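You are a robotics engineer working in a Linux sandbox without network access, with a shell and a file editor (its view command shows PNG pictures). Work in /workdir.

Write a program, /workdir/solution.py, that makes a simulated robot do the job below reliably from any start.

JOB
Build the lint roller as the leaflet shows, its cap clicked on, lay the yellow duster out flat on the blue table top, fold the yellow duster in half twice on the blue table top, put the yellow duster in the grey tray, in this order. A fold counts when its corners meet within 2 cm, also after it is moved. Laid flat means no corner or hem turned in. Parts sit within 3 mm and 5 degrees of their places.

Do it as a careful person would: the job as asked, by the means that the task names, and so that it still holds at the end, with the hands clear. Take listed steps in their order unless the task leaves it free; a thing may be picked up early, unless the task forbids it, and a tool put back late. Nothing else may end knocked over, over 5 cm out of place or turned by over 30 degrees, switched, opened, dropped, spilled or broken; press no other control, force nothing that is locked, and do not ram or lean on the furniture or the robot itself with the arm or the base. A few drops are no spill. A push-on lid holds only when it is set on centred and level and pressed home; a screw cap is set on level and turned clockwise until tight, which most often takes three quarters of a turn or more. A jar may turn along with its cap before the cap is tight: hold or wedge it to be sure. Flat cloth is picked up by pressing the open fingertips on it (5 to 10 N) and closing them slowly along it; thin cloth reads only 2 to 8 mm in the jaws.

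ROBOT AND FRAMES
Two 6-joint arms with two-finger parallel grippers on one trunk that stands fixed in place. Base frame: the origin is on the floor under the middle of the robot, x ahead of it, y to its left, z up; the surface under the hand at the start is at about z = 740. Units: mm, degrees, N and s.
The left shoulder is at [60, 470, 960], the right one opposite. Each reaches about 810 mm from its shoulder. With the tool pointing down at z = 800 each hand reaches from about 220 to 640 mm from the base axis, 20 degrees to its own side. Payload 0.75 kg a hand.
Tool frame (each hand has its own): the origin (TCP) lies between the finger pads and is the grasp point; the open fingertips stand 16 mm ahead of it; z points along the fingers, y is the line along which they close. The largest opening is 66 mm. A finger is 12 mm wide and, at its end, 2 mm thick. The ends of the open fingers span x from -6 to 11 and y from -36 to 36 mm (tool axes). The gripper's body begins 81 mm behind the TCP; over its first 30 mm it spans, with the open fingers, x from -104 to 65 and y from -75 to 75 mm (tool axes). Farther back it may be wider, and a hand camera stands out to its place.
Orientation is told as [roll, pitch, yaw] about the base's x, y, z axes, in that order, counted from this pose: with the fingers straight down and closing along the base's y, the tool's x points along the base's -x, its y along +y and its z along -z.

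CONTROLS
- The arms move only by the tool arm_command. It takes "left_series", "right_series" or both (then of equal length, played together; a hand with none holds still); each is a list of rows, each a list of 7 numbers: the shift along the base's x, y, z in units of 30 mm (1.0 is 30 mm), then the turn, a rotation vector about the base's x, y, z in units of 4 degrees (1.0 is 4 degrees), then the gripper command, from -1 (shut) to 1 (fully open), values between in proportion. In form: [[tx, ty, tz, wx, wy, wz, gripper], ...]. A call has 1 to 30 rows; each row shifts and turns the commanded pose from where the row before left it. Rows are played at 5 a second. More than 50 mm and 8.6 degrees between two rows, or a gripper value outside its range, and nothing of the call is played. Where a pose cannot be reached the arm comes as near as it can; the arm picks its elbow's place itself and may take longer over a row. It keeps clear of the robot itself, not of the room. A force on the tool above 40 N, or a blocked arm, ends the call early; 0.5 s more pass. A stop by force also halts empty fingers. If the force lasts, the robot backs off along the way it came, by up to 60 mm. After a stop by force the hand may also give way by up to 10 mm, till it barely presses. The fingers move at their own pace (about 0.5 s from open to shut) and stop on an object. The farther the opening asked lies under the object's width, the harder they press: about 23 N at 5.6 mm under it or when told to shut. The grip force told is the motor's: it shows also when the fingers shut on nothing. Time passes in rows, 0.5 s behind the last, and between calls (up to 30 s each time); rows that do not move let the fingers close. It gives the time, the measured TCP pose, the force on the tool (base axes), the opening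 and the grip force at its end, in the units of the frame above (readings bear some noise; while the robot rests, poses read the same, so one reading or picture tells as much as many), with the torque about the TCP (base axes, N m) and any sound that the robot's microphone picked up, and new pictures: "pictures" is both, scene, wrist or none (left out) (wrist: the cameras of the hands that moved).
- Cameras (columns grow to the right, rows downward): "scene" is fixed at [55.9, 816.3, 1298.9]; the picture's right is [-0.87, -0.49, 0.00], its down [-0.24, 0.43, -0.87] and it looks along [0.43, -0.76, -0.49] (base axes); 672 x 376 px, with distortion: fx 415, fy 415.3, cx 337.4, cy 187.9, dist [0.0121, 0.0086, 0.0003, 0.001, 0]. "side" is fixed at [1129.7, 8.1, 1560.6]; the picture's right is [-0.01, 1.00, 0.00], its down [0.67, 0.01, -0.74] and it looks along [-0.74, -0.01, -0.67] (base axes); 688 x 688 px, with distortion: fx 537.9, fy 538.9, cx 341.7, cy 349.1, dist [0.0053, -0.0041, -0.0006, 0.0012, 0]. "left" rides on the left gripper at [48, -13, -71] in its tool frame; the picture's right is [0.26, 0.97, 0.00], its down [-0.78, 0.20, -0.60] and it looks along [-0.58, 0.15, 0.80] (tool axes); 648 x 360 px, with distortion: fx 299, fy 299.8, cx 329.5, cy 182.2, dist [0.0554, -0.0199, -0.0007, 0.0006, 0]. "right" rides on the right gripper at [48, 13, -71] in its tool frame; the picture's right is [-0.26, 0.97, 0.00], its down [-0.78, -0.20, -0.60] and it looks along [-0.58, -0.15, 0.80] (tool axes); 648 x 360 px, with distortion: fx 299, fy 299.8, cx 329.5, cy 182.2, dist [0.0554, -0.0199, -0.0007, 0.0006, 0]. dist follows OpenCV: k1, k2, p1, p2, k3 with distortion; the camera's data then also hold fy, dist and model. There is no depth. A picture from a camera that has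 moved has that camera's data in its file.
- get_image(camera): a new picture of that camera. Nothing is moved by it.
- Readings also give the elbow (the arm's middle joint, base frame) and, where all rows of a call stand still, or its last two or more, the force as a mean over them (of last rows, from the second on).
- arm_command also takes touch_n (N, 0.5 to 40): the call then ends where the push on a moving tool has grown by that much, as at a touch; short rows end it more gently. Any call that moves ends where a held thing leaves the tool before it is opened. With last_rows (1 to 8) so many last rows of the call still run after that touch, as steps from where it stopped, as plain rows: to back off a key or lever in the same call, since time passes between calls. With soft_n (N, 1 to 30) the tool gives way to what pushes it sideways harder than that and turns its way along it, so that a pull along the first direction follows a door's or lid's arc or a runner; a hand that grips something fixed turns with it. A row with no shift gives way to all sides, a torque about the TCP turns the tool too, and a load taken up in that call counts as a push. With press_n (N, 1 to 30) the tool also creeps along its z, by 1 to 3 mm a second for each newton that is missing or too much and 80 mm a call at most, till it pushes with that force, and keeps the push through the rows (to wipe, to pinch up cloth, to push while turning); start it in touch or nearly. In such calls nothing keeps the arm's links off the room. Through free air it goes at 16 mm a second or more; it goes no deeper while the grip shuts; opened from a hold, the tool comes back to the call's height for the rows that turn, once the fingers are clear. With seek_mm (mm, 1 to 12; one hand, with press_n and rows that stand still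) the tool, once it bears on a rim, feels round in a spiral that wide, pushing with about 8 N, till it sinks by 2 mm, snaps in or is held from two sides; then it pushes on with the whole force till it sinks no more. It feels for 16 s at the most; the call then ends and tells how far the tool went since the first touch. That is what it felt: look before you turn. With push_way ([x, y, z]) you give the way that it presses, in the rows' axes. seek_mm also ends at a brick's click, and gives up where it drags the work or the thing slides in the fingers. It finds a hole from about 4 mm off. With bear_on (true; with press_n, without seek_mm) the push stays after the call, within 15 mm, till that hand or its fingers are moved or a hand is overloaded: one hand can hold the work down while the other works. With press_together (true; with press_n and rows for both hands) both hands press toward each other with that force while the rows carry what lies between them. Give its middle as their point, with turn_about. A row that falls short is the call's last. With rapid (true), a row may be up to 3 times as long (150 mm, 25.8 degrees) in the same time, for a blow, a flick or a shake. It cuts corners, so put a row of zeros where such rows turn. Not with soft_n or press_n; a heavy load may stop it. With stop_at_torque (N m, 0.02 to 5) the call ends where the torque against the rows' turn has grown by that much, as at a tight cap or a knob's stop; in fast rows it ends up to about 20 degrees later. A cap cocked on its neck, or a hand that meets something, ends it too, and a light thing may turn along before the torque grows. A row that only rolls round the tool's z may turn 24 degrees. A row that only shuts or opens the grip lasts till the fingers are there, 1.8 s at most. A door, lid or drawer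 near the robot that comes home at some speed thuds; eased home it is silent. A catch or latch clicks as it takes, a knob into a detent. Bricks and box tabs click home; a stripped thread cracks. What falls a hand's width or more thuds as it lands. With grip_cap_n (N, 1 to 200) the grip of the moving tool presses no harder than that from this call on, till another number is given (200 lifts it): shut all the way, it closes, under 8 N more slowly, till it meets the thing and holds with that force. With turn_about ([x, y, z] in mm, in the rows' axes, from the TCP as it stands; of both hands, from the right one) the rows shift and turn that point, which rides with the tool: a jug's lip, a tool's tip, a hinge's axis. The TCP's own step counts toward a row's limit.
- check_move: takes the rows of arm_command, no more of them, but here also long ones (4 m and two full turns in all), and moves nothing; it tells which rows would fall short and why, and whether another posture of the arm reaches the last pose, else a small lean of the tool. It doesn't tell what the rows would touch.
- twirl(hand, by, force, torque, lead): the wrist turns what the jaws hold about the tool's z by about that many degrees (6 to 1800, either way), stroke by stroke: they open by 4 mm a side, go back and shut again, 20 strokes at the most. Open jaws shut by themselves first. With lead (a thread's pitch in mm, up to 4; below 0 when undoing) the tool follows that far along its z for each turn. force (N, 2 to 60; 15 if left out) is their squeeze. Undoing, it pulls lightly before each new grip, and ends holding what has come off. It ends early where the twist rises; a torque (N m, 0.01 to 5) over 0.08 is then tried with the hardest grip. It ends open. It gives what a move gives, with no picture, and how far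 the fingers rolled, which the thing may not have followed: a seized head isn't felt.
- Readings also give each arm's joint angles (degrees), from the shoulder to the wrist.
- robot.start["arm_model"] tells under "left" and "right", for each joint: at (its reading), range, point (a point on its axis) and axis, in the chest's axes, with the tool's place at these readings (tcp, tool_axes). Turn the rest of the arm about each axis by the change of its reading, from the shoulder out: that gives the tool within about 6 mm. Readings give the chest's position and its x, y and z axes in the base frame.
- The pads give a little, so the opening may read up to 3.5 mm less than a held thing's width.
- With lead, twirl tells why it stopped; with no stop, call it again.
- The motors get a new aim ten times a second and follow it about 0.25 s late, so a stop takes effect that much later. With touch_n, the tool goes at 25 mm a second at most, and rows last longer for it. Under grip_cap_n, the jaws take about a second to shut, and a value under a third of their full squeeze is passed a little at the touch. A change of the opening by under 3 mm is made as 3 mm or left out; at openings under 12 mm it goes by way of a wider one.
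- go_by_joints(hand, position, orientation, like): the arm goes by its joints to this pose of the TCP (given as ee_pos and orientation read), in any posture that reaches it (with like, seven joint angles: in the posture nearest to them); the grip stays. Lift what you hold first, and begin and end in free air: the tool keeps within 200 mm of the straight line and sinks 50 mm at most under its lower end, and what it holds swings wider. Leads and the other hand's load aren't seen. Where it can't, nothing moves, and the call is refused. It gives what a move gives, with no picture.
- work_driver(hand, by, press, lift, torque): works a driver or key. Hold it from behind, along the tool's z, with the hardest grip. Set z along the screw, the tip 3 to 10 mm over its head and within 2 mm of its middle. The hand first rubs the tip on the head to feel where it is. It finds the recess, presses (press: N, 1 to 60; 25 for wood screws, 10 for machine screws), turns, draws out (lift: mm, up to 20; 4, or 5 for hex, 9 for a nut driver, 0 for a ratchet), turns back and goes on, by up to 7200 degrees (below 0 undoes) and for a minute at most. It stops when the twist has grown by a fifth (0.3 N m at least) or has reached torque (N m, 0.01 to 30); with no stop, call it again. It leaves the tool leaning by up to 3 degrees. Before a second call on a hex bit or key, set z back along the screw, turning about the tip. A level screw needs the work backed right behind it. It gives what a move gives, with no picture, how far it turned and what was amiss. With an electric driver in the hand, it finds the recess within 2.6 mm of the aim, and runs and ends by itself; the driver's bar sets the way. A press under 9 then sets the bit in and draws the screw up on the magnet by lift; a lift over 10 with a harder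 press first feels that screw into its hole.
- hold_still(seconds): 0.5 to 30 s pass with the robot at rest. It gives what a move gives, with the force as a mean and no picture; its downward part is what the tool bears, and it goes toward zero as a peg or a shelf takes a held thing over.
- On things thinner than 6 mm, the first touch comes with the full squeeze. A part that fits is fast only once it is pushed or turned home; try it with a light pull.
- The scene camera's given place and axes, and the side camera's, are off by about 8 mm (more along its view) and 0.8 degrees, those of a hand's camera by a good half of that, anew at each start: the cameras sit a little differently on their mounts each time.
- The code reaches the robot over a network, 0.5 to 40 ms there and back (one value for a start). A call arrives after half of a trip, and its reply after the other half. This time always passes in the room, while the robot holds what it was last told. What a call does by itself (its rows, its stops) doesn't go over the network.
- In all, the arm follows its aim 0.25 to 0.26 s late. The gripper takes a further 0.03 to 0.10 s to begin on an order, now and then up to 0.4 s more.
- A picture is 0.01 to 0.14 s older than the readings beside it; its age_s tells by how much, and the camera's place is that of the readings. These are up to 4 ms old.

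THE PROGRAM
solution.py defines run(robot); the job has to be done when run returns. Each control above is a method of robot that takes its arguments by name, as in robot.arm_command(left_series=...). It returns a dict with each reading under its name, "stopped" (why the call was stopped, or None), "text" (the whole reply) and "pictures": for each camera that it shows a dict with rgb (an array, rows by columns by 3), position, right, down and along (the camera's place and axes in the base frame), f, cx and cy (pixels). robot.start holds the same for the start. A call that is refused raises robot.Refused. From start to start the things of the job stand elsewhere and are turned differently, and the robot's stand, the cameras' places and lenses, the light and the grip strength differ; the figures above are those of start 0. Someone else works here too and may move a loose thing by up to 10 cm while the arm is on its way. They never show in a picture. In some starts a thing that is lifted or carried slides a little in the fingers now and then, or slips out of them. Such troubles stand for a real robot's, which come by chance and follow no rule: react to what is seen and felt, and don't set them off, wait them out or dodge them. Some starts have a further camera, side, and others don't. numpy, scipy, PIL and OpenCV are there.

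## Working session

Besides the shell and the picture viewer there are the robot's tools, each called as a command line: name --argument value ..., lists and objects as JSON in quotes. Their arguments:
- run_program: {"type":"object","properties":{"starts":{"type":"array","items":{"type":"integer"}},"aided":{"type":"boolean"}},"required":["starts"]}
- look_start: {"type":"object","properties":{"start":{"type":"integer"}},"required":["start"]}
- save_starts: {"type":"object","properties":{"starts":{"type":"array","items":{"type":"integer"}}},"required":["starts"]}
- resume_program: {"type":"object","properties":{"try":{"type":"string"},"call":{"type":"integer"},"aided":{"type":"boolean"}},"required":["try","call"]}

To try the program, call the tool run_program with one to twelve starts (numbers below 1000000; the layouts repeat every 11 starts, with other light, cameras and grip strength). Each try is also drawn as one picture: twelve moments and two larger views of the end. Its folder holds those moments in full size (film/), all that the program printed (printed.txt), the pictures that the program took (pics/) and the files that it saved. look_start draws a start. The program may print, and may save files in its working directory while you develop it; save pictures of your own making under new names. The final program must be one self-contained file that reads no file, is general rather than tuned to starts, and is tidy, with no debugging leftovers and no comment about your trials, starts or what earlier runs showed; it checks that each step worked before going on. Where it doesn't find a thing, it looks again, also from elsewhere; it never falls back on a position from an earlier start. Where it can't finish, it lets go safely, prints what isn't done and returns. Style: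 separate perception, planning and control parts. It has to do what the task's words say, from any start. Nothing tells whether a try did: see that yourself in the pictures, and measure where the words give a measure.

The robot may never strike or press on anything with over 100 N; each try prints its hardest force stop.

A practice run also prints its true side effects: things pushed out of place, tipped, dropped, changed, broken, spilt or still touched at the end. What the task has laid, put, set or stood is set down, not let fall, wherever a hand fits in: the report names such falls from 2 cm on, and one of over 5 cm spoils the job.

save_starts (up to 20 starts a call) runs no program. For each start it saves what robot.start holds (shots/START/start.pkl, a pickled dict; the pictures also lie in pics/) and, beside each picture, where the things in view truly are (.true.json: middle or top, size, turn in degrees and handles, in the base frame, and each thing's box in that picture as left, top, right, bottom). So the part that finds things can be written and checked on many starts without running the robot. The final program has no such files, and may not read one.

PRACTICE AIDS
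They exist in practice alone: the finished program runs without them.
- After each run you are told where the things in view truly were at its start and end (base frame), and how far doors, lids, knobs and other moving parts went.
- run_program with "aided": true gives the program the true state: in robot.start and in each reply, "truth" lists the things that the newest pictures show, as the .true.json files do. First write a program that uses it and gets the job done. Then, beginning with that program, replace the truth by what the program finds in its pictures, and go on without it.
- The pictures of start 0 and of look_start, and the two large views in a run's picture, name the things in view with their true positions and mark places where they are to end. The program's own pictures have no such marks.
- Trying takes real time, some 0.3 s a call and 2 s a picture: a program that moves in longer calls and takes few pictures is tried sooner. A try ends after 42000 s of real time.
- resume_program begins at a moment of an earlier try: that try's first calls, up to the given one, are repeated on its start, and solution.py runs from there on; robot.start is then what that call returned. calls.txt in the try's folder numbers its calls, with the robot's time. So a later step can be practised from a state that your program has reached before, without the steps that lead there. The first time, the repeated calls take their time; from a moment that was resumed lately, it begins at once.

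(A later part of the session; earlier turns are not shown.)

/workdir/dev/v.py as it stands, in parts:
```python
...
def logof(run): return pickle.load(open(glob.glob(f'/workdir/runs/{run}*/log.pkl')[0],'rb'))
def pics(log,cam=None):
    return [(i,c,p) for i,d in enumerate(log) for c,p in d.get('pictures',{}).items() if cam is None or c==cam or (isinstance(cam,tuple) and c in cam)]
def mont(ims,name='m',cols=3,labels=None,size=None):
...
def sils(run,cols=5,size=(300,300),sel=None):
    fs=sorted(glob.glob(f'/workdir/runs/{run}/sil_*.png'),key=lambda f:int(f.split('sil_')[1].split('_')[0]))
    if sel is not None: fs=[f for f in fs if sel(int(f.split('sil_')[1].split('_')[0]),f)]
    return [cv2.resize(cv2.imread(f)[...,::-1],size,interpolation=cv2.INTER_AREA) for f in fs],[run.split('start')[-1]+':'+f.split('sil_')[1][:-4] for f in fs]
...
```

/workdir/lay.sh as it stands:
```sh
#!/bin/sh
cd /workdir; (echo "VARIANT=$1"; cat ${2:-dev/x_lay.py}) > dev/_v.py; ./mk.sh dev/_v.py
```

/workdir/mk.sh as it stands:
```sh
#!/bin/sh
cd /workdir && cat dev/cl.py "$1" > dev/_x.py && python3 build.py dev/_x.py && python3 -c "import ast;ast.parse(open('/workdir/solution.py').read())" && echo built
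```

```bash
cd /workdir; cat $(ls -d runs/*/ | tail -1)out.txt | cut -c1-200 | grep -v "^l"; ./lay.sh "(0,-90,36)" dev/x_carry.py
```

```text
[770] t=1152 rt=39 released tips [0. 0. 0.] rel [[409, -1, 1], [418, 1, 6], [419, 0, 13], [389, 14, 1]] gap 33 open 0.26
[786] t=1177 rt=62 scooped [247.9 -80.7 755.6] [248.3 -80.2 756. ] w 3.4 tips [0. 0. 0.] rel [[405, -1, 2], [408, 2, 6], [408, 0, 15], [384, 14, 1]] gap 28 open 0.25
[788] t=1184 rt=81 hangs tips [0. 0. 0.] rel [[426, 87, 15], [441, 72, 19], [438, 62, 23], [426, 113, 24]] gap 52 open 0.08
[792] t=1193 rt=102 RELAID tips [0. 0. 0.] rel [[435, -38, 1], [443, -50, 1], [437, -59, 1], [440, -39, 3]] gap 21 open 0.25
[807] t=1212 rt=137 scooped [ 362.6 -211.7  744.9] [ 368.4 -190.2  745.7] w 4.6 tips [0. 0. 0.] rel [[441, -37, 1], [449, -48, 1], [442, -55, 1], [446, -41, 4]] gap 18 open 0.23
[809] t=1217 rt=151 hangs tips [0. 0. 0.] rel [[455, 75, 30], [461, 48, 35], [459, 39, 38], [452, 96, 34]] gap 57 open 0.08
[813] t=1226 rt=172 RELAID tips [0. 0. 0.] rel [[441, -48, 1], [445, -57, 1], [447, -66, 1], [430, -44, 3]] gap 28 open 0.25
[829] t=1246 rt=208 scooped [ 369.8 -219.9  744.9] [ 375.2 -198.9  745.8] w 4.6 tips [0. 0. 0.] rel [[443, -40, 1], [446, -48, 1], [448, -57, 1], [434, -40, 4]] gap 22 open 0.23
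[831] t=1250 rt=221 hangs tips [0. 0. 0.] rel [[427, -196, 31], [441, -221, 34], [448, -227, 37], [415, -183, 34]] gap 55 open 0.08
[835] t=1260 rt=249 RELAID tips [0. 0. 0.] rel [[457, -357, 7], [460, -362, 5], [470, -369, 5], [445, -355, 11]] gap 29 open 0.26
built
```

resume_program --try "023_start41" --call 764 --aided true

```text
start 41: the program ran to its end; ended at 1265 s after 76 calls; force stops 0; side effects: none; picture: runs/035_start41/film.png
truly, at the start (base frame, mm): roller drum middle [483.0, 105.0, 784.0], turned 107.0 degrees; bearing ring middle [421.0, 382.0, 746.0], turned 118.0 degrees; fresh lint roll middle [259.0, 358.0, 790.0], turned 22.0 degrees; roller cover middle [397.0, 261.0, 802.0], turned -131.0 degrees; roller end cap middle [394.0, 124.0, 749.0], turned -100.0 degrees; yellow duster middle [448.0, -138.0, 758.0], its own corners [[474.0, -24.0, 763.0], [438.0, -124.0, 741.0], [386.0, -263.0, 741.0], [515.0, -126.0, 773.0]], 18% lying open; blue table top top [560.0, -95.0, 740.0], turned -90.0 degrees; tray top [390.0, -440.0, 744.0], turned -90.0 degrees; lint roller handle middle [490.0, 175.0, 849.0], turned -90.0 degrees
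truly, at the end (base frame, mm): roller cover middle [490.0, 174.0, 903.0], turned -165.0 degrees; yellow duster middle [393.0, -390.0, 759.0], its own corners [[419.0, -246.0, 741.0], [427.0, -251.0, 744.0], [355.0, -348.0, 756.0], [327.0, -341.0, 745.0]], 27% lying open; blue table top top [560.0, -95.0, 740.0], turned -90.0 degrees; tray top [390.0, -440.0, 744.0], turned -90.0 degrees; grey tray middle [390.0, -440.0, 755.0], turned -90.0 degrees; lint roller handle middle [490.0, 175.0, 849.0], turned -90.0 degrees
```

```bash
cd /workdir; cat $(ls -d runs/*/ | tail -1)out.txt | cut -c1-200| grep -v "^l"; python3 - <<'EOF'
import sys,glob; sys.path.insert(0,'/workdir/dev')
from v import *
ims=[]
for r in sorted(glob.glob('/workdir/runs/*'))[-2:]:
    log=logof(r.split('/')[-1]); W=[(log[i]['tag'],p) for i,c,p in pics(log,'right')]
    ims+=[cv2.resize(i[110:410,110:410],(360,360)) for i in sils(r.split('/')[-1],size=(520,520))[0]]+[np.asarray(W[-1][1]['rgb'])[::-1,::-1][:,144:504]]
mont(ims,cols=4,size=(360,360))
EOF
```

```text
[770] t=1152 rt=36 released tips [0. 0. 0.] rel [[410, -2, 1], [417, 3, 6], [418, 2, 13], [388, 13, 1]] gap 32 open 0.27
[788] t=1180 rt=60 scooped [254.  -82.  758.9] [255.2 -82.1 757.1] w 3.1 tips [0. 0. 0.] rel [[405, -2, 1], [411, 3, 6], [412, 2, 14], [383, 12, 1]] gap 31 open 0.25
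[790] t=1186 rt=78 hangs tips [0. 0. 0.] rel [[343, 77, 1], [335, 94, 4], [331, 99, 8], [344, 65, 5]] gap 36 open 0.08
[794] t=1195 rt=99 RELAID tips [0. 0. 0.] rel [[301, -35, 2], [302, -31, 7], [293, -35, 11], [310, -47, 1]] gap 21 open 0.26
[809] t=1214 rt=140 scooped [ 371.9 -201.6  745.2] [ 380.2 -179.8  746.3] w 3.6 tips [0. 0. 0.] rel [[297, -30, 3], [297, -27, 9], [289, -33, 12], [305, -41, 1]] gap 18 open 0.23
[811] t=1219 rt=156 hangs tips [0. 0. 0.] rel [[336, 68, 15], [331, 83, 19], [330, 92, 31], [334, 63, 18]] gap 29 open 0.08
[815] t=1228 rt=183 RELAID tips [0. 0. 0.] rel [[291, -55, 2], [296, -51, 9], [291, -60, 19], [292, -64, 1]] gap 14 open 0.26
[832] t=1249 rt=220 scooped [ 369.9 -220.   745.1] [ 374.7 -197.8  744.3] w 7.7 tips [0. 0. 0.] rel [[290, -43, 2], [295, -40, 9], [292, -49, 21], [290, -52, 1]] gap 13 open 0.24
[834] t=1253 rt=235 hangs tips [0. 0. 0.] rel [[382, -124, 1], [385, -121, 7], [352, -216, 43], [329, -244, 28]] gap 135 open 0.12
[838] t=1262 rt=264 RELAID tips [0. 0. 0.] rel [[419, -246, 1], [427, -251, 4], [355, -348, 16], [327, -341, 5]] gap 135 open 0.27
```

View /workdir/view/m.png

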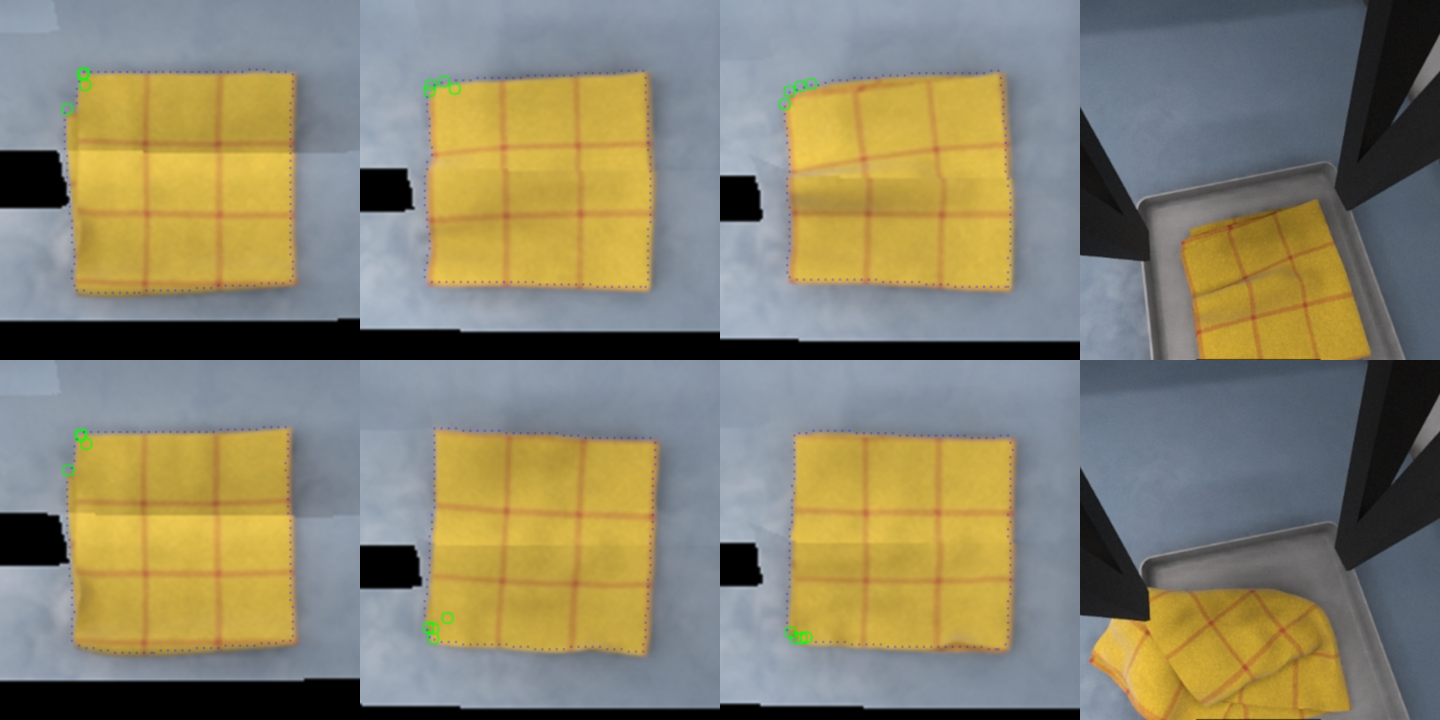

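```bash
cd /workdir; wc -l src/*.py; cat src/a_geometry.py src/b_vision.py
```

```text
  238 src/a_geometry.py
  389 src/b_vision.py
  110 src/c_scene.py
   86 src/d_cloth.py
  402 src/e_planning.py
  104 src/f_control.py
   53 src/g_survey.py
  278 src/h_roller.py
  319 src/i_duster.py
 1979 total
"""Build a lint roller, then spread a duster, fold it twice and put it in a tray.

The program has five parts: geometry, perception, planning, control and the job.
Lengths are in mm and angles in degrees, in the robot's base frame unless told otherwise.
"""
from collections import namedtuple
from copy import copy
from itertools import product

import cv2
import numpy as np
from scipy.optimize import least_squares
from scipy.spatial.transform import Rotation

# ======================================================================================
# Geometry
# ======================================================================================

TABLE_Z = 740.0
HANDS = ("left", "right")
OPEN, SHUT = 66.0, 0.0
UP = np.array([0.0, 0.0, 1.0])
TOOL_DOWN = np.diag([-1.0, 1.0, -1.0])
TIPS = np.array([3.9, 0.0, 15.4])


class Failure(Exception):
    """A step of the job can't be done."""


def unit(v):
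    v = np.asarray(v, float)
    return v / np.maximum(np.linalg.norm(v, axis=-1, keepdims=True), 1e-9)


def norm(v):
    return np.linalg.norm(v, axis=-1)


def rot(vector):
    """The matrix of a rotation vector."""
    return cv2.Rodrigues(np.radians(np.asarray(vector, float)))[0]


def rotvec(matrix):
    return np.degrees(Rotation.from_matrix(matrix).as_rotvec())


def turn_between(a, b):
    """The least rotation that takes direction a to direction b."""
    axis = np.cross(a, b)
    return rot(unit(axis) * np.degrees(np.arctan2(norm(axis), np.dot(a, b))))


def heading(v):
    return np.degrees(np.arctan2(v[1], v[0]))


def toward(angle):
    return np.array([np.cos(np.radians(angle)), np.sin(np.radians(angle))])


def wrap(angle):
    return (angle + 180) % 360 - 180


def at_height(xy, z):
    return np.array([xy[0], xy[1], z], float)


def tool_axes(azimuth, lean):
    """Tool axes with the fingers leaning from straight down toward the azimuth."""
    return rot([0, 0, azimuth]) @ rot([0, -lean, 0]) @ TOOL_DOWN


class Pose(namedtuple("Pose", "p R")):
    """A place p and axes R (as columns)."""

    def __matmul__(self, other):
        return Pose(self.p + self.R @ other.p, self.R @ other.R)

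    def inverse(self):
        return Pose(-self.p @ self.R, self.R.T)

    def to_world(self, points):
        return np.asarray(points, float) @ self.R.T + self.p

    def to_local(self, points):
        return (np.asarray(points, float) - self.p) @ self.R

    def shifted(self, by):
        return Pose(self.p + by, self.R)

    def nudged(self, step):
        """Shifted by step[:3] and turned by step[3:], both in its own axes."""
        return self @ Pose(np.asarray(step[:3], float), rot(step[3:]))

    def step_to(self, other):
        change = self.inverse() @ other
        return np.r_[change.p, rotvec(change.R)]


def between(a, b, share):
    """The pose that lies by that share along the straight way from pose a to pose b."""
    return a.nudged(share * a.step_to(b))


def upright(xy, z=TABLE_Z):
    return Pose(at_height(xy, z), np.eye(3))


def tips_at(point, axes):
    """The tool's pose that has the middle of the fingertips at a point."""
    return Pose(np.asarray(point, float) - axes @ TIPS, axes)


def distance_to_segment(points, a, b):
    share = np.clip((points - a) @ (b - a) / max((b - a) @ (b - a), 1e-9), 0, 1)
    return norm(points - a - share[..., None] * (b - a))


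class Arm:
    """The kinematics of one arm, with the calibration of its joints and its camera."""

    UPPER = np.array([60.0, 0.0, 300.0])
    FOREARM, HAND = 300.0, 199.75
    LIMITS = np.array([[-170, -98, 22, -120, 18, -168], [170, 66, 170, 120, 121, 168]])
    LINK_TO_TOOL = np.array([[0.0, 0, 1], [0, 1, 0], [-1, 0, 0]])

    def __init__(self, hand):
        self.hand = hand
        self.side = side = 1 if hand == "right" else -1
        self.shoulder = np.array([60.0, -470.0 * side, 960.0])
        self.offsets = np.zeros(6)
        along = unit([-0.5766, -0.1527 * side, 0.8026])
        right = unit(np.cross([0, 0, side], along) * side * -1)
        self.mount = Pose(np.array([48.1, 12.7 * side, -71.4]),
                          np.column_stack([right, np.cross(along, right), along]))

    def links(self, q):
        """The elbow, the wrist and the tool's pose at the joint angles q."""
        waist = rot([0, 0, self.side * q[0]])
        elbow = self.shoulder + waist @ rot([0, q[1], 0]) @ self.UPPER
        forearm = waist @ rot([0, q[1] + q[2] - 90, 0])
        wrist = elbow + self.FOREARM * forearm[:, 0]
        axes = (forearm @ rot([self.side * q[3], 0, 0]) @ rot([0, q[4], 0])
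                @ rot([self.side * q[5], 0, 0]) @ self.LINK_TO_TOOL)
        return elbow, wrist, Pose(wrist + self.HAND * axes[:, 2], axes)

    def pose(self, q):
        return self.links(q)[2]

    def joints(self, pose):
        """The joint angles for a tool pose, with the arm stretched where it is too far."""
        span = pose.p - self.HAND * pose.R[:, 2] - self.shoulder
        upper = norm(self.UPPER)
        length = np.clip(norm(span), 20, upper + self.FOREARM - 1e-6)
        rise = np.degrees(np.arcsin(unit(span)[2]))
        at_shoulder, at_wrist = (np.degrees(np.arccos((a * a + length ** 2 - b * b) / (2 * a * length)))
                                 for a, b in ((upper, self.FOREARM), (self.FOREARM, upper)))
        lift = np.degrees(np.arctan2(self.UPPER[2], self.UPPER[0])) - rise - at_shoulder
        dip = at_wrist - rise
        m = (rot([0, 0, heading(span)]) @ rot([0, dip, 0])).T @ pose.R @ self.LINK_TO_TOOL.T
        return np.array([self.side * heading(span), lift, dip + 90 - lift,
                         self.side * heading([-m[2, 0], m[1, 0]]),
                         np.degrees(np.arccos(np.clip(m[0, 0], -1, 1))),
                         self.side * heading([m[0, 2], m[0, 1]])])

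    def leeway(self, pose):
        """How far the joints are from their limits at a tool pose; below zero it is out of reach."""
        q = self.joints(pose) - self.offsets
        return min((q - self.LIMITS[0]).min(), (self.LIMITS[1] - q).min())

    def at_ease(self, pose):
        """Whether a tool pose is far enough within reach for the arm's sag to do no harm."""
        return norm(pose.p - self.HAND * pose.R[:, 2] - self.shoulder) < 582 and self.joints(pose)[4] < 115

    def capsules(self, pose):
        """The arm at a tool pose as segments with radii."""
        elbow, wrist, _ = self.links(self.joints(pose))
        hand = [((0, 0, -200), (0, 0, -100), 45), ((0, -65, -90), (0, 65, -90), 32),
                ((-90, 0, -115), (55, 0, -90), 36), ((0, 0, -80), (4, 0, 0), 25)]
        return [(elbow, wrist, 45)] + [(*pose.to_world([a, b]), radius) for a, b, radius in hand]

    def reading(self, reply):
        """The joint angles and the tool's pose as the motors tell them."""
        q = np.delete(np.array(reply[self.hand + "_joint angles"], float), 2)
        turn = Rotation.from_euler("xyz", reply[self.hand + "_orientation"], degrees=True)
        return q, Pose(np.array(reply[self.hand + "_ee_pos"], float), turn.as_matrix() @ TOOL_DOWN)

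    def corrected(self, q, told, play=0.0):
        """Where the tool truly is when the motors tell q and the pose told."""
        return self.pose(q + self.offsets + play) @ self.pose(q).inverse() @ told

    def outward(self, point):
        return heading(np.asarray(point)[:2] - self.shoulder[:2])


# A finger's cross sections in the tool frame: z, the span in x, the span in y beyond the opening.
FINGER_SECTIONS = [(15.4, (-0.9, 8.7), (0, 2.2)), (-30, (-19, 21), (3, 22)), (-40, (-28, 31), (3, 28)),
                   (-52, (-26, 29), (3, 28)), (-66, (-19, 21), (3, 27))]
# The spans of the gripper's rail, back plate, bracket, front block, motor and wrist in the tool frame.
GRIPPER_BOXES = [((-17, 17), (-75, 75), (-100, -76)), ((-35, 33), (-75, 75), (-101, -98)),
                 ((-38, -20), (-13, 13), (-135, -87)), ((-115, -58), (-24, 24), (-138, -97)),
                 ((-35, 15), (-22, 22), (-135, -100)), ((-33, 33), (-33, 33), (-225, -135))]


def finger_blocks(opening):
    """The corners of the convex pieces of both fingers, in the tool frame."""
    return [np.array([[x, side * (opening / 2 + y), z] for z, xs, ys in pair for x in xs for y in ys])
            for side in (-1, 1) for pair in zip(FINGER_SECTIONS, FINGER_SECTIONS[1:])]


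# The roller's parts as stacks of round or ten-sided prisms (radius, bottom, top, sides),
# with the further circles (radius, height) that show on them.
Shape = namedtuple("Shape", "prisms circles")
SHAPES = {
    "holder": Shape([(36.0, 0, 5, 0), (16.4, 5, 48.7, 0)], []),
    "handle": Shape([(10.9, 48.7, 97.2, 0), (28.0, 97.2, 101.2, 0), (5.0, 101.2, 210.5, 0)], [(3.4, 213.4)]),
    "ring": Shape([(16.35, 0.6, 11.55, 0)], [(5.7, 12)]),
    "drum": Shape([(18.15, 0, 88, 10)], [(5.2, 88)]),
    "roll": Shape([(23.5, 0, 100, 0)], [(19.7, 100)]),
    "cap": Shape([(22.0, 0.3, 3, 0), (10.5, 3, 17.2, 0)], []),
    "cover": Shape([(27.2, 0, 125, 0)], []),
}
SHAPES["stand"] = Shape(SHAPES["holder"].prisms + SHAPES["handle"].prisms, SHAPES["handle"].circles)
PARTS = ("ring", "drum", "roll", "cap", "cover")

# A body's pose has its origin in the middle of its foot and its z along its axis.
Body = namedtuple("Body", "name pose")


def height_of(name):
    return SHAPES[name].prisms[-1][2]


def radius_of(name):
    return max(prism[0] for prism in SHAPES[name].prisms)


# ======================================================================================
# Perception: pictures, outlines and calibration
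# ======================================================================================

def soft(value, low, high):
    """A ramp from 0 at low to 1 at high."""
    return np.clip((value - low) / (high - low), 0, 1).astype(np.float32)


def crispness(image):
    """How strong the edges come out in a picture for its sharpness and brightness; 1 is usual."""
    grey, near = image.mean(2), np.ones((7, 7), np.uint8)
    slope = np.hypot(*np.gradient(grey))
    contrast = cv2.morphologyEx(grey, cv2.MORPH_GRADIENT, near)
    on_edges = (contrast > 35) & (slope >= 0.9 * cv2.dilate(slope, near))
    if on_edges.sum() < 50:
        return 1.0
    return float(np.clip(np.median(slope[on_edges] / contrast[on_edges]) * np.median(grey[grey > 75]) / 58, 0.55, 1.0))


class View:
    """A picture of a hand's camera, with the arm's readings at that moment."""

    def __init__(self, arm, picture, reply):
        self.arm = arm
        self.q, self.told = arm.reading(reply)
        self.opening = reply[arm.hand + "_grip_width"]
        self.play = np.zeros(6)
        self.rgb = np.asarray(picture["rgb"])
        self.smooth = cv2.GaussianBlur(self.rgb.astype(np.float32), (0, 0), 0.6)
        self.matrix = np.array([[picture["f"], 0, picture["cx"]],
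                                [0, picture.get("fy", picture["f"]), picture["cy"]], [0, 0, 1.0]])
        self.distortion = np.array(picture.get("dist", np.zeros(5)), float)
        self.crispness = crispness(self.smooth)
        self.refresh()

    def refresh(self):
        """Take the arm's newest calibration over."""
        self.tool = self.arm.corrected(self.q, self.told, self.play)
        self.camera = self.tool @ self.arm.mount
        self.free = np.zeros(self.rgb.shape[:2], bool)
        self.free[4:-3, 3:-3] = True
        self.mask_fingers(self.tool, self.opening)

    def mask(self, blocks):
        """Leave out the pixels that convex blocks cover."""
        mask = np.zeros(self.free.shape, np.uint8)
        for block in blocks:
            ahead = block[self.camera.to_local(block)[:, 2] > 5]
            if len(ahead) >= 3:
                corners = np.clip(self.project(ahead), -4e3, 4e3)
                cv2.fillConvexPoly(mask, cv2.convexHull(corners.astype(np.int32)), 1)
        self.free &= cv2.dilate(mask, np.ones((7, 7), np.uint8)) == 0

    def mask_fingers(self, tool, opening):
        self.mask([tool.to_world(block) for block in finger_blocks(opening)])

    def project(self, points, camera=None):
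        local = (camera or self.camera).to_local(points)
        depth = np.maximum(local[..., 2], 1e-2)
        x, y = local[..., 0] / depth, local[..., 1] / depth
        k1, k2, p1, p2, k3 = self.distortion
        r2 = np.minimum(x * x + y * y, 1.8)
        gain = 1 + r2 * (k1 + r2 * (k2 + r2 * k3))
        xy = np.clip(x * y, -1, 1)
        u = x * gain + 2 * p1 * xy + p2 * (r2 + 2 * np.minimum(x * x, 2))
        v = y * gain + 2 * p2 * xy + p1 * (r2 + 2 * np.minimum(y * y, 2))
        return np.stack([u, v], -1) * np.diag(self.matrix)[:2] + self.matrix[:2, 2]

    def rays(self, pixels):
        flat = cv2.undistortPoints(np.asarray(pixels, float).reshape(-1, 1, 2), self.matrix, self.distortion)
        return unit(np.column_stack([flat.reshape(-1, 2), np.ones(len(flat))]) @ self.camera.R.T)

    def on_level(self, pixels, z):
        """Where the pixels' rays meet the level z."""
        rays = self.rays(pixels)
        return self.camera.p + rays * ((z - self.camera.p[2]) / np.minimum(rays[:, 2], -0.05))[:, None]

    def sample(self, image, pixels):
        """The image's values at the pixels (rows by columns by 2), zero outside."""
        pixels = np.clip(pixels, -50, 2000).astype(np.float32)
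        return cv2.remap(image, pixels[..., 0], pixels[..., 1], cv2.INTER_LINEAR)

    def shows(self, pixels):
        column, row = np.clip(np.round(pixels), 0, np.array(self.free.shape[::-1]) - 1).astype(int).T
        return self.free[row, column].T

    @property
    def colours(self):
        """How well each pixel fits each of the colours of the job, from 0 to 1."""
        if not hasattr(self, "_colours"):
            red, green, blue = np.moveaxis(np.log(self.smooth + 8), 2, 0)
            light, cool = (red + green + blue) / 3, blue - red
            table = self.free & (cool > 0.15) & (blue > green + 0.05) & (light > 3.9)
            if table.sum() > 2000:
                light, cool = light - np.median(light[table]), cool - np.median(cool[table])
            else:
                light, cool = light - 4.85, cool - 0.4
            plain = soft(np.abs(red - green), 0.3, 0.2) * soft(np.abs(blue - green), 0.4, 0.25)
            self._colours = {
                "table": soft(cool, -0.28, -0.16) * soft(blue - green, 0.0, 0.06) * soft(light, -0.95, -0.7),
                "dark": soft(light, -0.24, -0.48),
                "grey": plain * soft(cool, -0.08, -0.2) * soft(light, -0.5, -0.25),
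                "white": plain * soft(cool, -0.15, -0.28) * soft(light, -0.05, 0.2),
                "teal": soft(green - red, 0.35, 0.55) * soft(blue - green, 0.2, 0.08),
                "orange": soft(red - green, 0.22, 0.34) * soft(green - blue, 0.2, 0.35) * soft(light, -1.1, -0.7),
                "yellow": soft(red + green - 2 * blue, 0.35, 0.85) * soft(light, -2.0, -1.6),
< truncated lines 359-366 >
...rface behind the normal is even, so the first edge from there counts most.
        """
        steps = np.arange(-reach - 1, reach + 1.01, 0.5)
        line = pixels[:, None] + steps[None, :, None] * normals[:, None]
        along = (normals[:, ::-1] * [-1, 1])[:, None]
        profile = sum(self.sample(self.smooth, line + k * along) for k in (-1, 0, 1)) / 3
        slope = norm(profile[:, 2:] - profile[:, :-2])
        before, here, after = slope[:, :-2], slope[:, 1:-1], slope[:, 2:]
        merit = np.sqrt(here) * (here >= before) * (here >= after) * np.exp(-0.78 * (steps[2:-2] / reach) ** 2)
        passed = np.maximum.accumulate(np.pad(slope, ((0, 0), (4, 0)))[:, :merit.shape[1]], 1)
        best = np.arange(len(pixels)), (merit / (1 + plain[:, None] * (passed / 15) ** 2)).argmax(1)
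        a, b, c = before[best], here[best], after[best]
        offset = steps[2:-2][best[1]] + 0.5 * np.clip(0.5 * (a - c) / np.minimum(a - 2 * b + c, -1e-6), -1, 1)
        return pixels + offset[:, None] * normals, soft(b / self.crispness, 4, 16) * (merit[best] > 0)


# Model points (in the frame of their owner) and the edges that were found for them.
Match = namedtuple("Match", "points pixels normals weights")


def match_edges(view, pose, points, tangents, reach, camera=None):
    pixels = view.project(pose.to_world(points), camera)
    normals = unit(view.project(pose.to_world(points + 0.1 * tangents), camera) - pixels)[:, ::-1] * [1, -1]
    if not len(points):
        return Match(points, pixels, normals, np.zeros(0))
    found, weights = view.edges(pixels, normals, reach, (np.abs(tangents[:, 2]) > 0.99) & (norm(points[:, :2]) > 12))
    return Match(points, found, normals, weights)


def misfit(view, pose, match, camera=None):
    """How far the model's points lie from their edges, in pixels."""
    return np.sum((view.project(pose.to_world(match.points), camera) - match.pixels) * match.normals, 1)


def calibrate_mount(view):
    """Find where the camera sits on the hand from the straight edges of the open fingers."""
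    points, tangents = [], []
    for side in (-1, 1):
        def corner(x, y, z):
            return np.array([x, side * (view.opening / 2 + y), z])
        for a, b, share in ((corner(-0.9, 0, 15.4), corner(8.7, 0, 15.4), np.linspace(0.15, 0.85, 10)),
                            (corner(-0.9, 0, 15.4), corner(-17.2, 4.4, -30), np.linspace(0.03, 0.8, 25)),
                            (corner(8.7, 2.2, 15.4), corner(18.0, 21.4, -30), np.linspace(0.03, 0.8, 25))):
            points.append(a + share[:, None] * (b - a))
            tangents.append(np.tile(unit(b - a), (len(share), 1)))
    points, tangents = np.vstack(points), np.vstack(tangents)
    tool, nominal = Pose(np.zeros(3), np.eye(3)), Arm(view.arm.hand).mount
    value = view.smooth.max(2)
    dark = cv2.morphologyEx((value < 0.42 * np.median(value[:100])).astype(np.uint8), cv2.MORPH_OPEN, np.ones((3, 3)))
    distance = np.minimum(sum(cv2.distanceTransform(m, cv2.DIST_L2, 3) for m in (dark, 1 - dark)), 10)
    shifts = np.mgrid[-14:15:1.5, -12:13:1.5, -14:15:2.0].reshape(3, -1).T
    pixels = view.project(points[None] - shifts[:, None], nominal)
    start = nominal.shifted(shifts[view.sample(10 - distance, pixels).mean(1).argmax()])
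    step, spread = nominal.step_to(start), np.array([4, 4, 4, 0.3, 0.3, 0.3])
    for reach in (8, 5, 3, 2):
        match = match_edges(view, tool, points, tangents, reach, nominal.nudged(step))
        step = least_squares(lambda s: np.r_[match.weights * misfit(view, tool, match, nominal.nudged(s)),
                                             0.3 * s / spread], step, loss="cauchy", f_scale=reach / 3).x
    fits = np.abs(misfit(view, tool, match, nominal.nudged(step))) < 0.7
    if np.mean(fits * match.weights) < 0.6:
        return False
    view.arm.mount = nominal.nudged(step)
    view.refresh()
    return True


def hidden_by(body, eye, points):
    """Which of the points the body hides from the eye."""
    origin = body.pose.to_local(eye)
    ray = body.pose.to_local(points) - origin
    ray[:, 2] += 1e-9
    a, b = np.sum(ray[:, :2] ** 2, 1) + 1e-12, ray[:, :2] @ origin[:2]
    hidden = np.zeros(len(points), bool)
    for radius, bottom, top, sides in SHAPES[body.name].prisms:
        square = b * b - a * (origin[:2] @ origin[:2] - (radius - (0.9 if sides else 0.3)) ** 2)
        root = np.sqrt(np.maximum(square, 0))
        ends = (np.array([[bottom + 0.2], [top - 0.2]]) - origin[2]) / ray[:, 2]
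        enter = np.maximum.reduce([(-b - root) / a, ends.min(0), np.zeros_like(a)])
        leave = np.minimum.reduce([(-b + root) / a, ends.max(0), np.ones_like(a)])
        hidden |= (square > 0) & (leave > enter)
    return hidden


def outline(view, body, others=(), flats=False):
    """The visible points of a body's outline and their tangents, in the body's frame.

    With flats, a ten-sided prism is known to have flats that face the body's y axis.
    """
    shape, eye = SHAPES[body.name], body.pose.to_local(view.camera.p)
    points, tangents = [], []
    rims = [(r, h, sides) for r, *ends, sides in shape.prisms for h in ends if r > 6 or h == ends[0]]
    for radius, height, sides in rims + [(r, h, 0) for r, h in shape.circles]:
        count = int(np.clip(600 * radius / norm(eye - height * UP), 12, 90))
        angle = (np.arange(count) + 0.5) * 360 / count
        facing = (angle // 36 + 0.5) * 36 if sides and flats else angle
        if sides and flats:
            radius = 0.97 * radius / np.cos(np.radians(angle - facing))
        points.append(np.column_stack([*(radius * toward(angle)), np.full(count, height)]))
        tangents.append(np.column_stack([*toward(facing + 90), np.zeros(count)]))
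    for radius, bottom, top, sides in shape.prisms:
        if top - bottom > 8 and norm(eye[:2]) > 1.2 * radius:
            heights = np.linspace(bottom + 2, top - 2, int((top - bottom) / 3))
            for side in (-1, 1):
                angle = heading(eye) + side * np.degrees(np.arccos(radius / norm(eye[:2])))
                place = 1.02 * radius * toward(round(angle / 36) * 36) if sides and flats else radius * toward(angle)
                points.append(np.array([at_height(place, h) for h in heights]))
                tangents.append(np.tile(-side * UP, (len(heights), 1)))
    points, tangents = np.vstack(points), np.vstack(tangents)
    world = body.pose.to_world(points)
    seen = view.shows(view.project(world))
    for other in (body, *others):
        seen &= ~hidden_by(other, view.camera.p, world)
    return points[seen], tangents[seen]


def swollen(points, by):
    """A body's points, moved away from its axis."""
    return points + by * unit(points * [1, 1, 0])


def match_body(view, body, reach, others=(), flats=False, swell=0.0):
    points, tangents = outline(view, body, others, flats)
    return match_edges(view, body.pose, swollen(points, swell), tangents, reach)._replace(points=points)


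# A fitted body, the share of its outline that was found, and the edges that were matched.
Fit = namedtuple("Fit", "body quality match")


def fit_body(view, body, spread, reach=6, others=(), flats=False, pivot=0.0, start=np.zeros(6), swell=0.01):
    """Fit a body's pose to the edges in a view.

    spread tells how far it may be off (shifts and turns in its own axes, about the point at the
    height pivot on its axis) and swell how far its radius may be; start is a first guess of the step.
    """
    lift = Pose(pivot * UP, np.eye(3))
    centre, spread, step = body.pose @ lift, np.r_[spread, swell], np.r_[start, 0.0]

    def moved(step):
        return centre.nudged(step[:6]) @ lift.inverse()

    def errors(step):
        return misfit(view, moved(step), match._replace(points=swollen(match.points, step[6])))

    for width in np.maximum(reach * np.array([1, 0.7, 0.45, 0, 0]), 2.0):
        match = match_body(view, Body(body.name, moved(step)), width, others, flats, step[6])
        if len(match.points) < 12:
            return Fit(body, 0.0, match)
        for _ in range(3):
            error = errors(step)
            slope = np.column_stack([(errors(step + 0.01 * e) - error) / 0.01 for e in np.eye(7)])
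            weight = match.weights / (1 + (3.5 * error / width) ** 2) / (0.6 * width) ** 2
            step = step - np.linalg.solve(slope.T @ (weight[:, None] * slope) + np.diag(spread ** -2.0),
                                          slope.T @ (weight * error) + step / spread ** 2)
    slack = 0.6 + 150 / norm(moved(step).to_world(match.points) - view.camera.p).mean()
    found = match.weights * (np.abs(errors(step)) < min(slack, 1.6))
    LAST[:]=step #D
    return Fit(Body(body.name, moved(step)), float(found.mean()), match)
LAST=np.zeros(7) #D


# What shows around a standing thing's axis at the height of its plainest face:
# rings (inner radius, outer radius) with the colour that is there, or with "-" isn't.
LOOKS = {
    "stand": (101.2, [(11, 25, "teal"), (32, 37, "-teal")]),
    "ring": (12, [(8, 14, "dark"), (21, 27, "-dark"), (21, 27, "table")]),
    "drum": (88, [(0, 3.5, "dark"), (8, 15, "grey"), (8, 15, "-dark")]),
    "roll": (100, [(0, 17, "dark"), (20.8, 22.6, "white")]),
    "cap": (6, [(0, 19, "teal"), (27, 32, "-teal"), (27, 32, "table")]),
    "cover": (125, [(0, 24, "orange"), (30, 34, "-orange")]),
}


def level_grid(low, high, z, pitch):
    """Points on a level, pitch apart: rows along x, columns along y."""
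    xs, ys = (np.arange(a, b, pitch) for a, b in zip(low, high))
    return np.stack([*np.meshgrid(xs, ys, indexing="ij"), np.full((len(xs), len(ys)), z)], -1)


def find_standing(view, name, low, high, spread):
    """The fits of the best places, within a rectangle, at which the thing may stand."""
    height, rings = LOOKS[name]
    grid = level_grid(np.subtract(low, 40), np.add(high, 40), TABLE_Z + height, 1.5)
    pixels = view.project(grid)
    seen = view.sample(view.free.astype(np.float32), pixels)
    radius = 1.5 * norm(np.moveaxis(np.mgrid[-25:26, -25:26], 0, -1))
    score = np.ones(seen.shape, np.float32)
    for inner, outer, colour in rings:
        kernel = ((radius >= inner) & (radius <= outer)).astype(np.float32)
        kernel /= kernel.sum()
        value = view.sample(view.colours[colour.lstrip("-")], pixels)
        value = 1 - value if colour[0] == "-" else value
        cover = cv2.filter2D(seen, -1, kernel, borderType=cv2.BORDER_CONSTANT)
        share = cv2.filter2D(value * seen, -1, kernel, borderType=cv2.BORDER_CONSTANT) / np.maximum(cover, 0.75)
        # At the table's edge, only half of what is round a thing is table.
        score *= soft(share, 0.0, 0.45) if colour == "table" else share
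    if name == "cover":
        light = view.sample(np.log(view.smooth[..., 1] + 8), pixels)
        top, rim = (((radius > a) & (radius < b)).astype(np.float32) for a, b in ((21, 26), (29, 34)))
        score *= soft(cv2.filter2D(light, -1, top / top.sum() - rim / rim.sum()), -0.3, 0.3)
    fits = []
    for _ in range(3):
        row, column = np.unravel_index(score.argmax(), score.shape)
        if score[row, column] < 0.2:
            break
        fit = fit_body(view, Body(name, upright(grid[row, column])), spread, pivot=height)
        if len(fit.match.points) >= 25:
            fits.append(fit._replace(quality=fit.quality * min(1.0, 0.4 + score[row, column])))
        cv2.circle(score, (int(column), int(row)), 14, 0, -1)
    return sorted(fits, key=lambda fit: -fit.quality)


def face_centre(body):
    return body.pose.to_world(LOOKS[body.name][0] * UP)


def agreeing(sightings, within):
    """Of (view, fit) pairs, the best group that tells one place, one fit a view."""
    best, best_weight = [], 0.0
    for _, seed in sightings:
        group = {}
        for view, fit in sorted(sightings, key=lambda pair: pair[1].quality):
            if norm(face_centre(fit.body) - face_centre(seed.body)) < within:
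                group[view] = fit
        weight = sum(fit.quality ** 3 for fit in group.values())
        if weight > best_weight:
            best, best_weight = list(group.items()), weight
    return best


def calibrate_joints(arms, sightings):
    """Solve for the joints' offsets and the places of the things that the views show.

    sightings maps a thing's name to its (view, fit) pairs. Returns the things as bodies.
    """
    views = list({view: None for pairs in sightings.values() for view, _ in pairs})
    places = {name: np.median([face_centre(fit.body)[:2] for _, fit in pairs], 0) for name, pairs in sightings.items()}
    matches = {(view, name): fit.match for name, pairs in sightings.items() for view, fit in pairs}
    index, count = {}, 0
    for key, size in [(arm, 6) for arm in arms] + [(view, 6) for view in views] + [(name, 2) for name in places]:
        index[key], count = np.arange(count, count + size), count + size
    priors = {arm: np.array([0.6, 0.6, 0.6, 2, 2, 3]) for arm in arms}
    priors.update({view: np.array([0.1, 0.1, 0.1, 0.15, 0.15, 0.2]) for view in views})
    for tolerance in (40, 15, 6, 3, 1.5, 1, 0.7, 0.7):
        bodies = {name: Body(name, upright(xy)) for name, xy in places.items()}
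        normal, gradient = 1e-6 * np.eye(count), np.zeros(count)
        for key, spread in priors.items():
            normal[index[key], index[key]] += spread ** -2.0
            gradient[index[key]] += (key.play if key in views else key.offsets) / spread ** 2
        for view in views:
            varied = [view.arm.corrected(view.q, view.told, view.play + 0.01 * e) @ view.arm.mount for e in np.eye(6)]
            for name, body in bodies.items():
                if (view, name) not in matches:
                    continue
                if tolerance <= 1:
                    matches[view, name] = match_body(view, body, 2.5, [b for b in bodies.values() if b is not body])
                match = matches[view, name]
                error = misfit(view, body.pose, match)
                by_joint = [misfit(view, body.pose, match, camera) for camera in varied]
                by_place = [misfit(view, body.pose.shifted(0.01 * e), match) for e in np.eye(3)[:2]]
                slope = (np.column_stack(2 * by_joint + by_place) - error[:, None]) / 0.01
                weight = match.weights / (1 + (error / tolerance) ** 2) / (1 + 0.3 * tolerance) ** 2
                rows = np.r_[index[view.arm], index[view], index[name]]
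                normal[np.ix_(rows, rows)] += slope.T @ (weight[:, None] * slope)
                gradient[rows] += slope.T @ (weight * error)
        step = -np.linalg.solve(normal, gradient)
        for arm in arms:
            arm.offsets = arm.offsets + step[index[arm]]
        for view in views:
            view.play = view.play + step[index[view]]
            view.refresh()
        places = {name: xy + step[index[name]] for name, xy in places.items()}
    return {name: Body(name, upright(xy)) for name, xy in places.items()}
```

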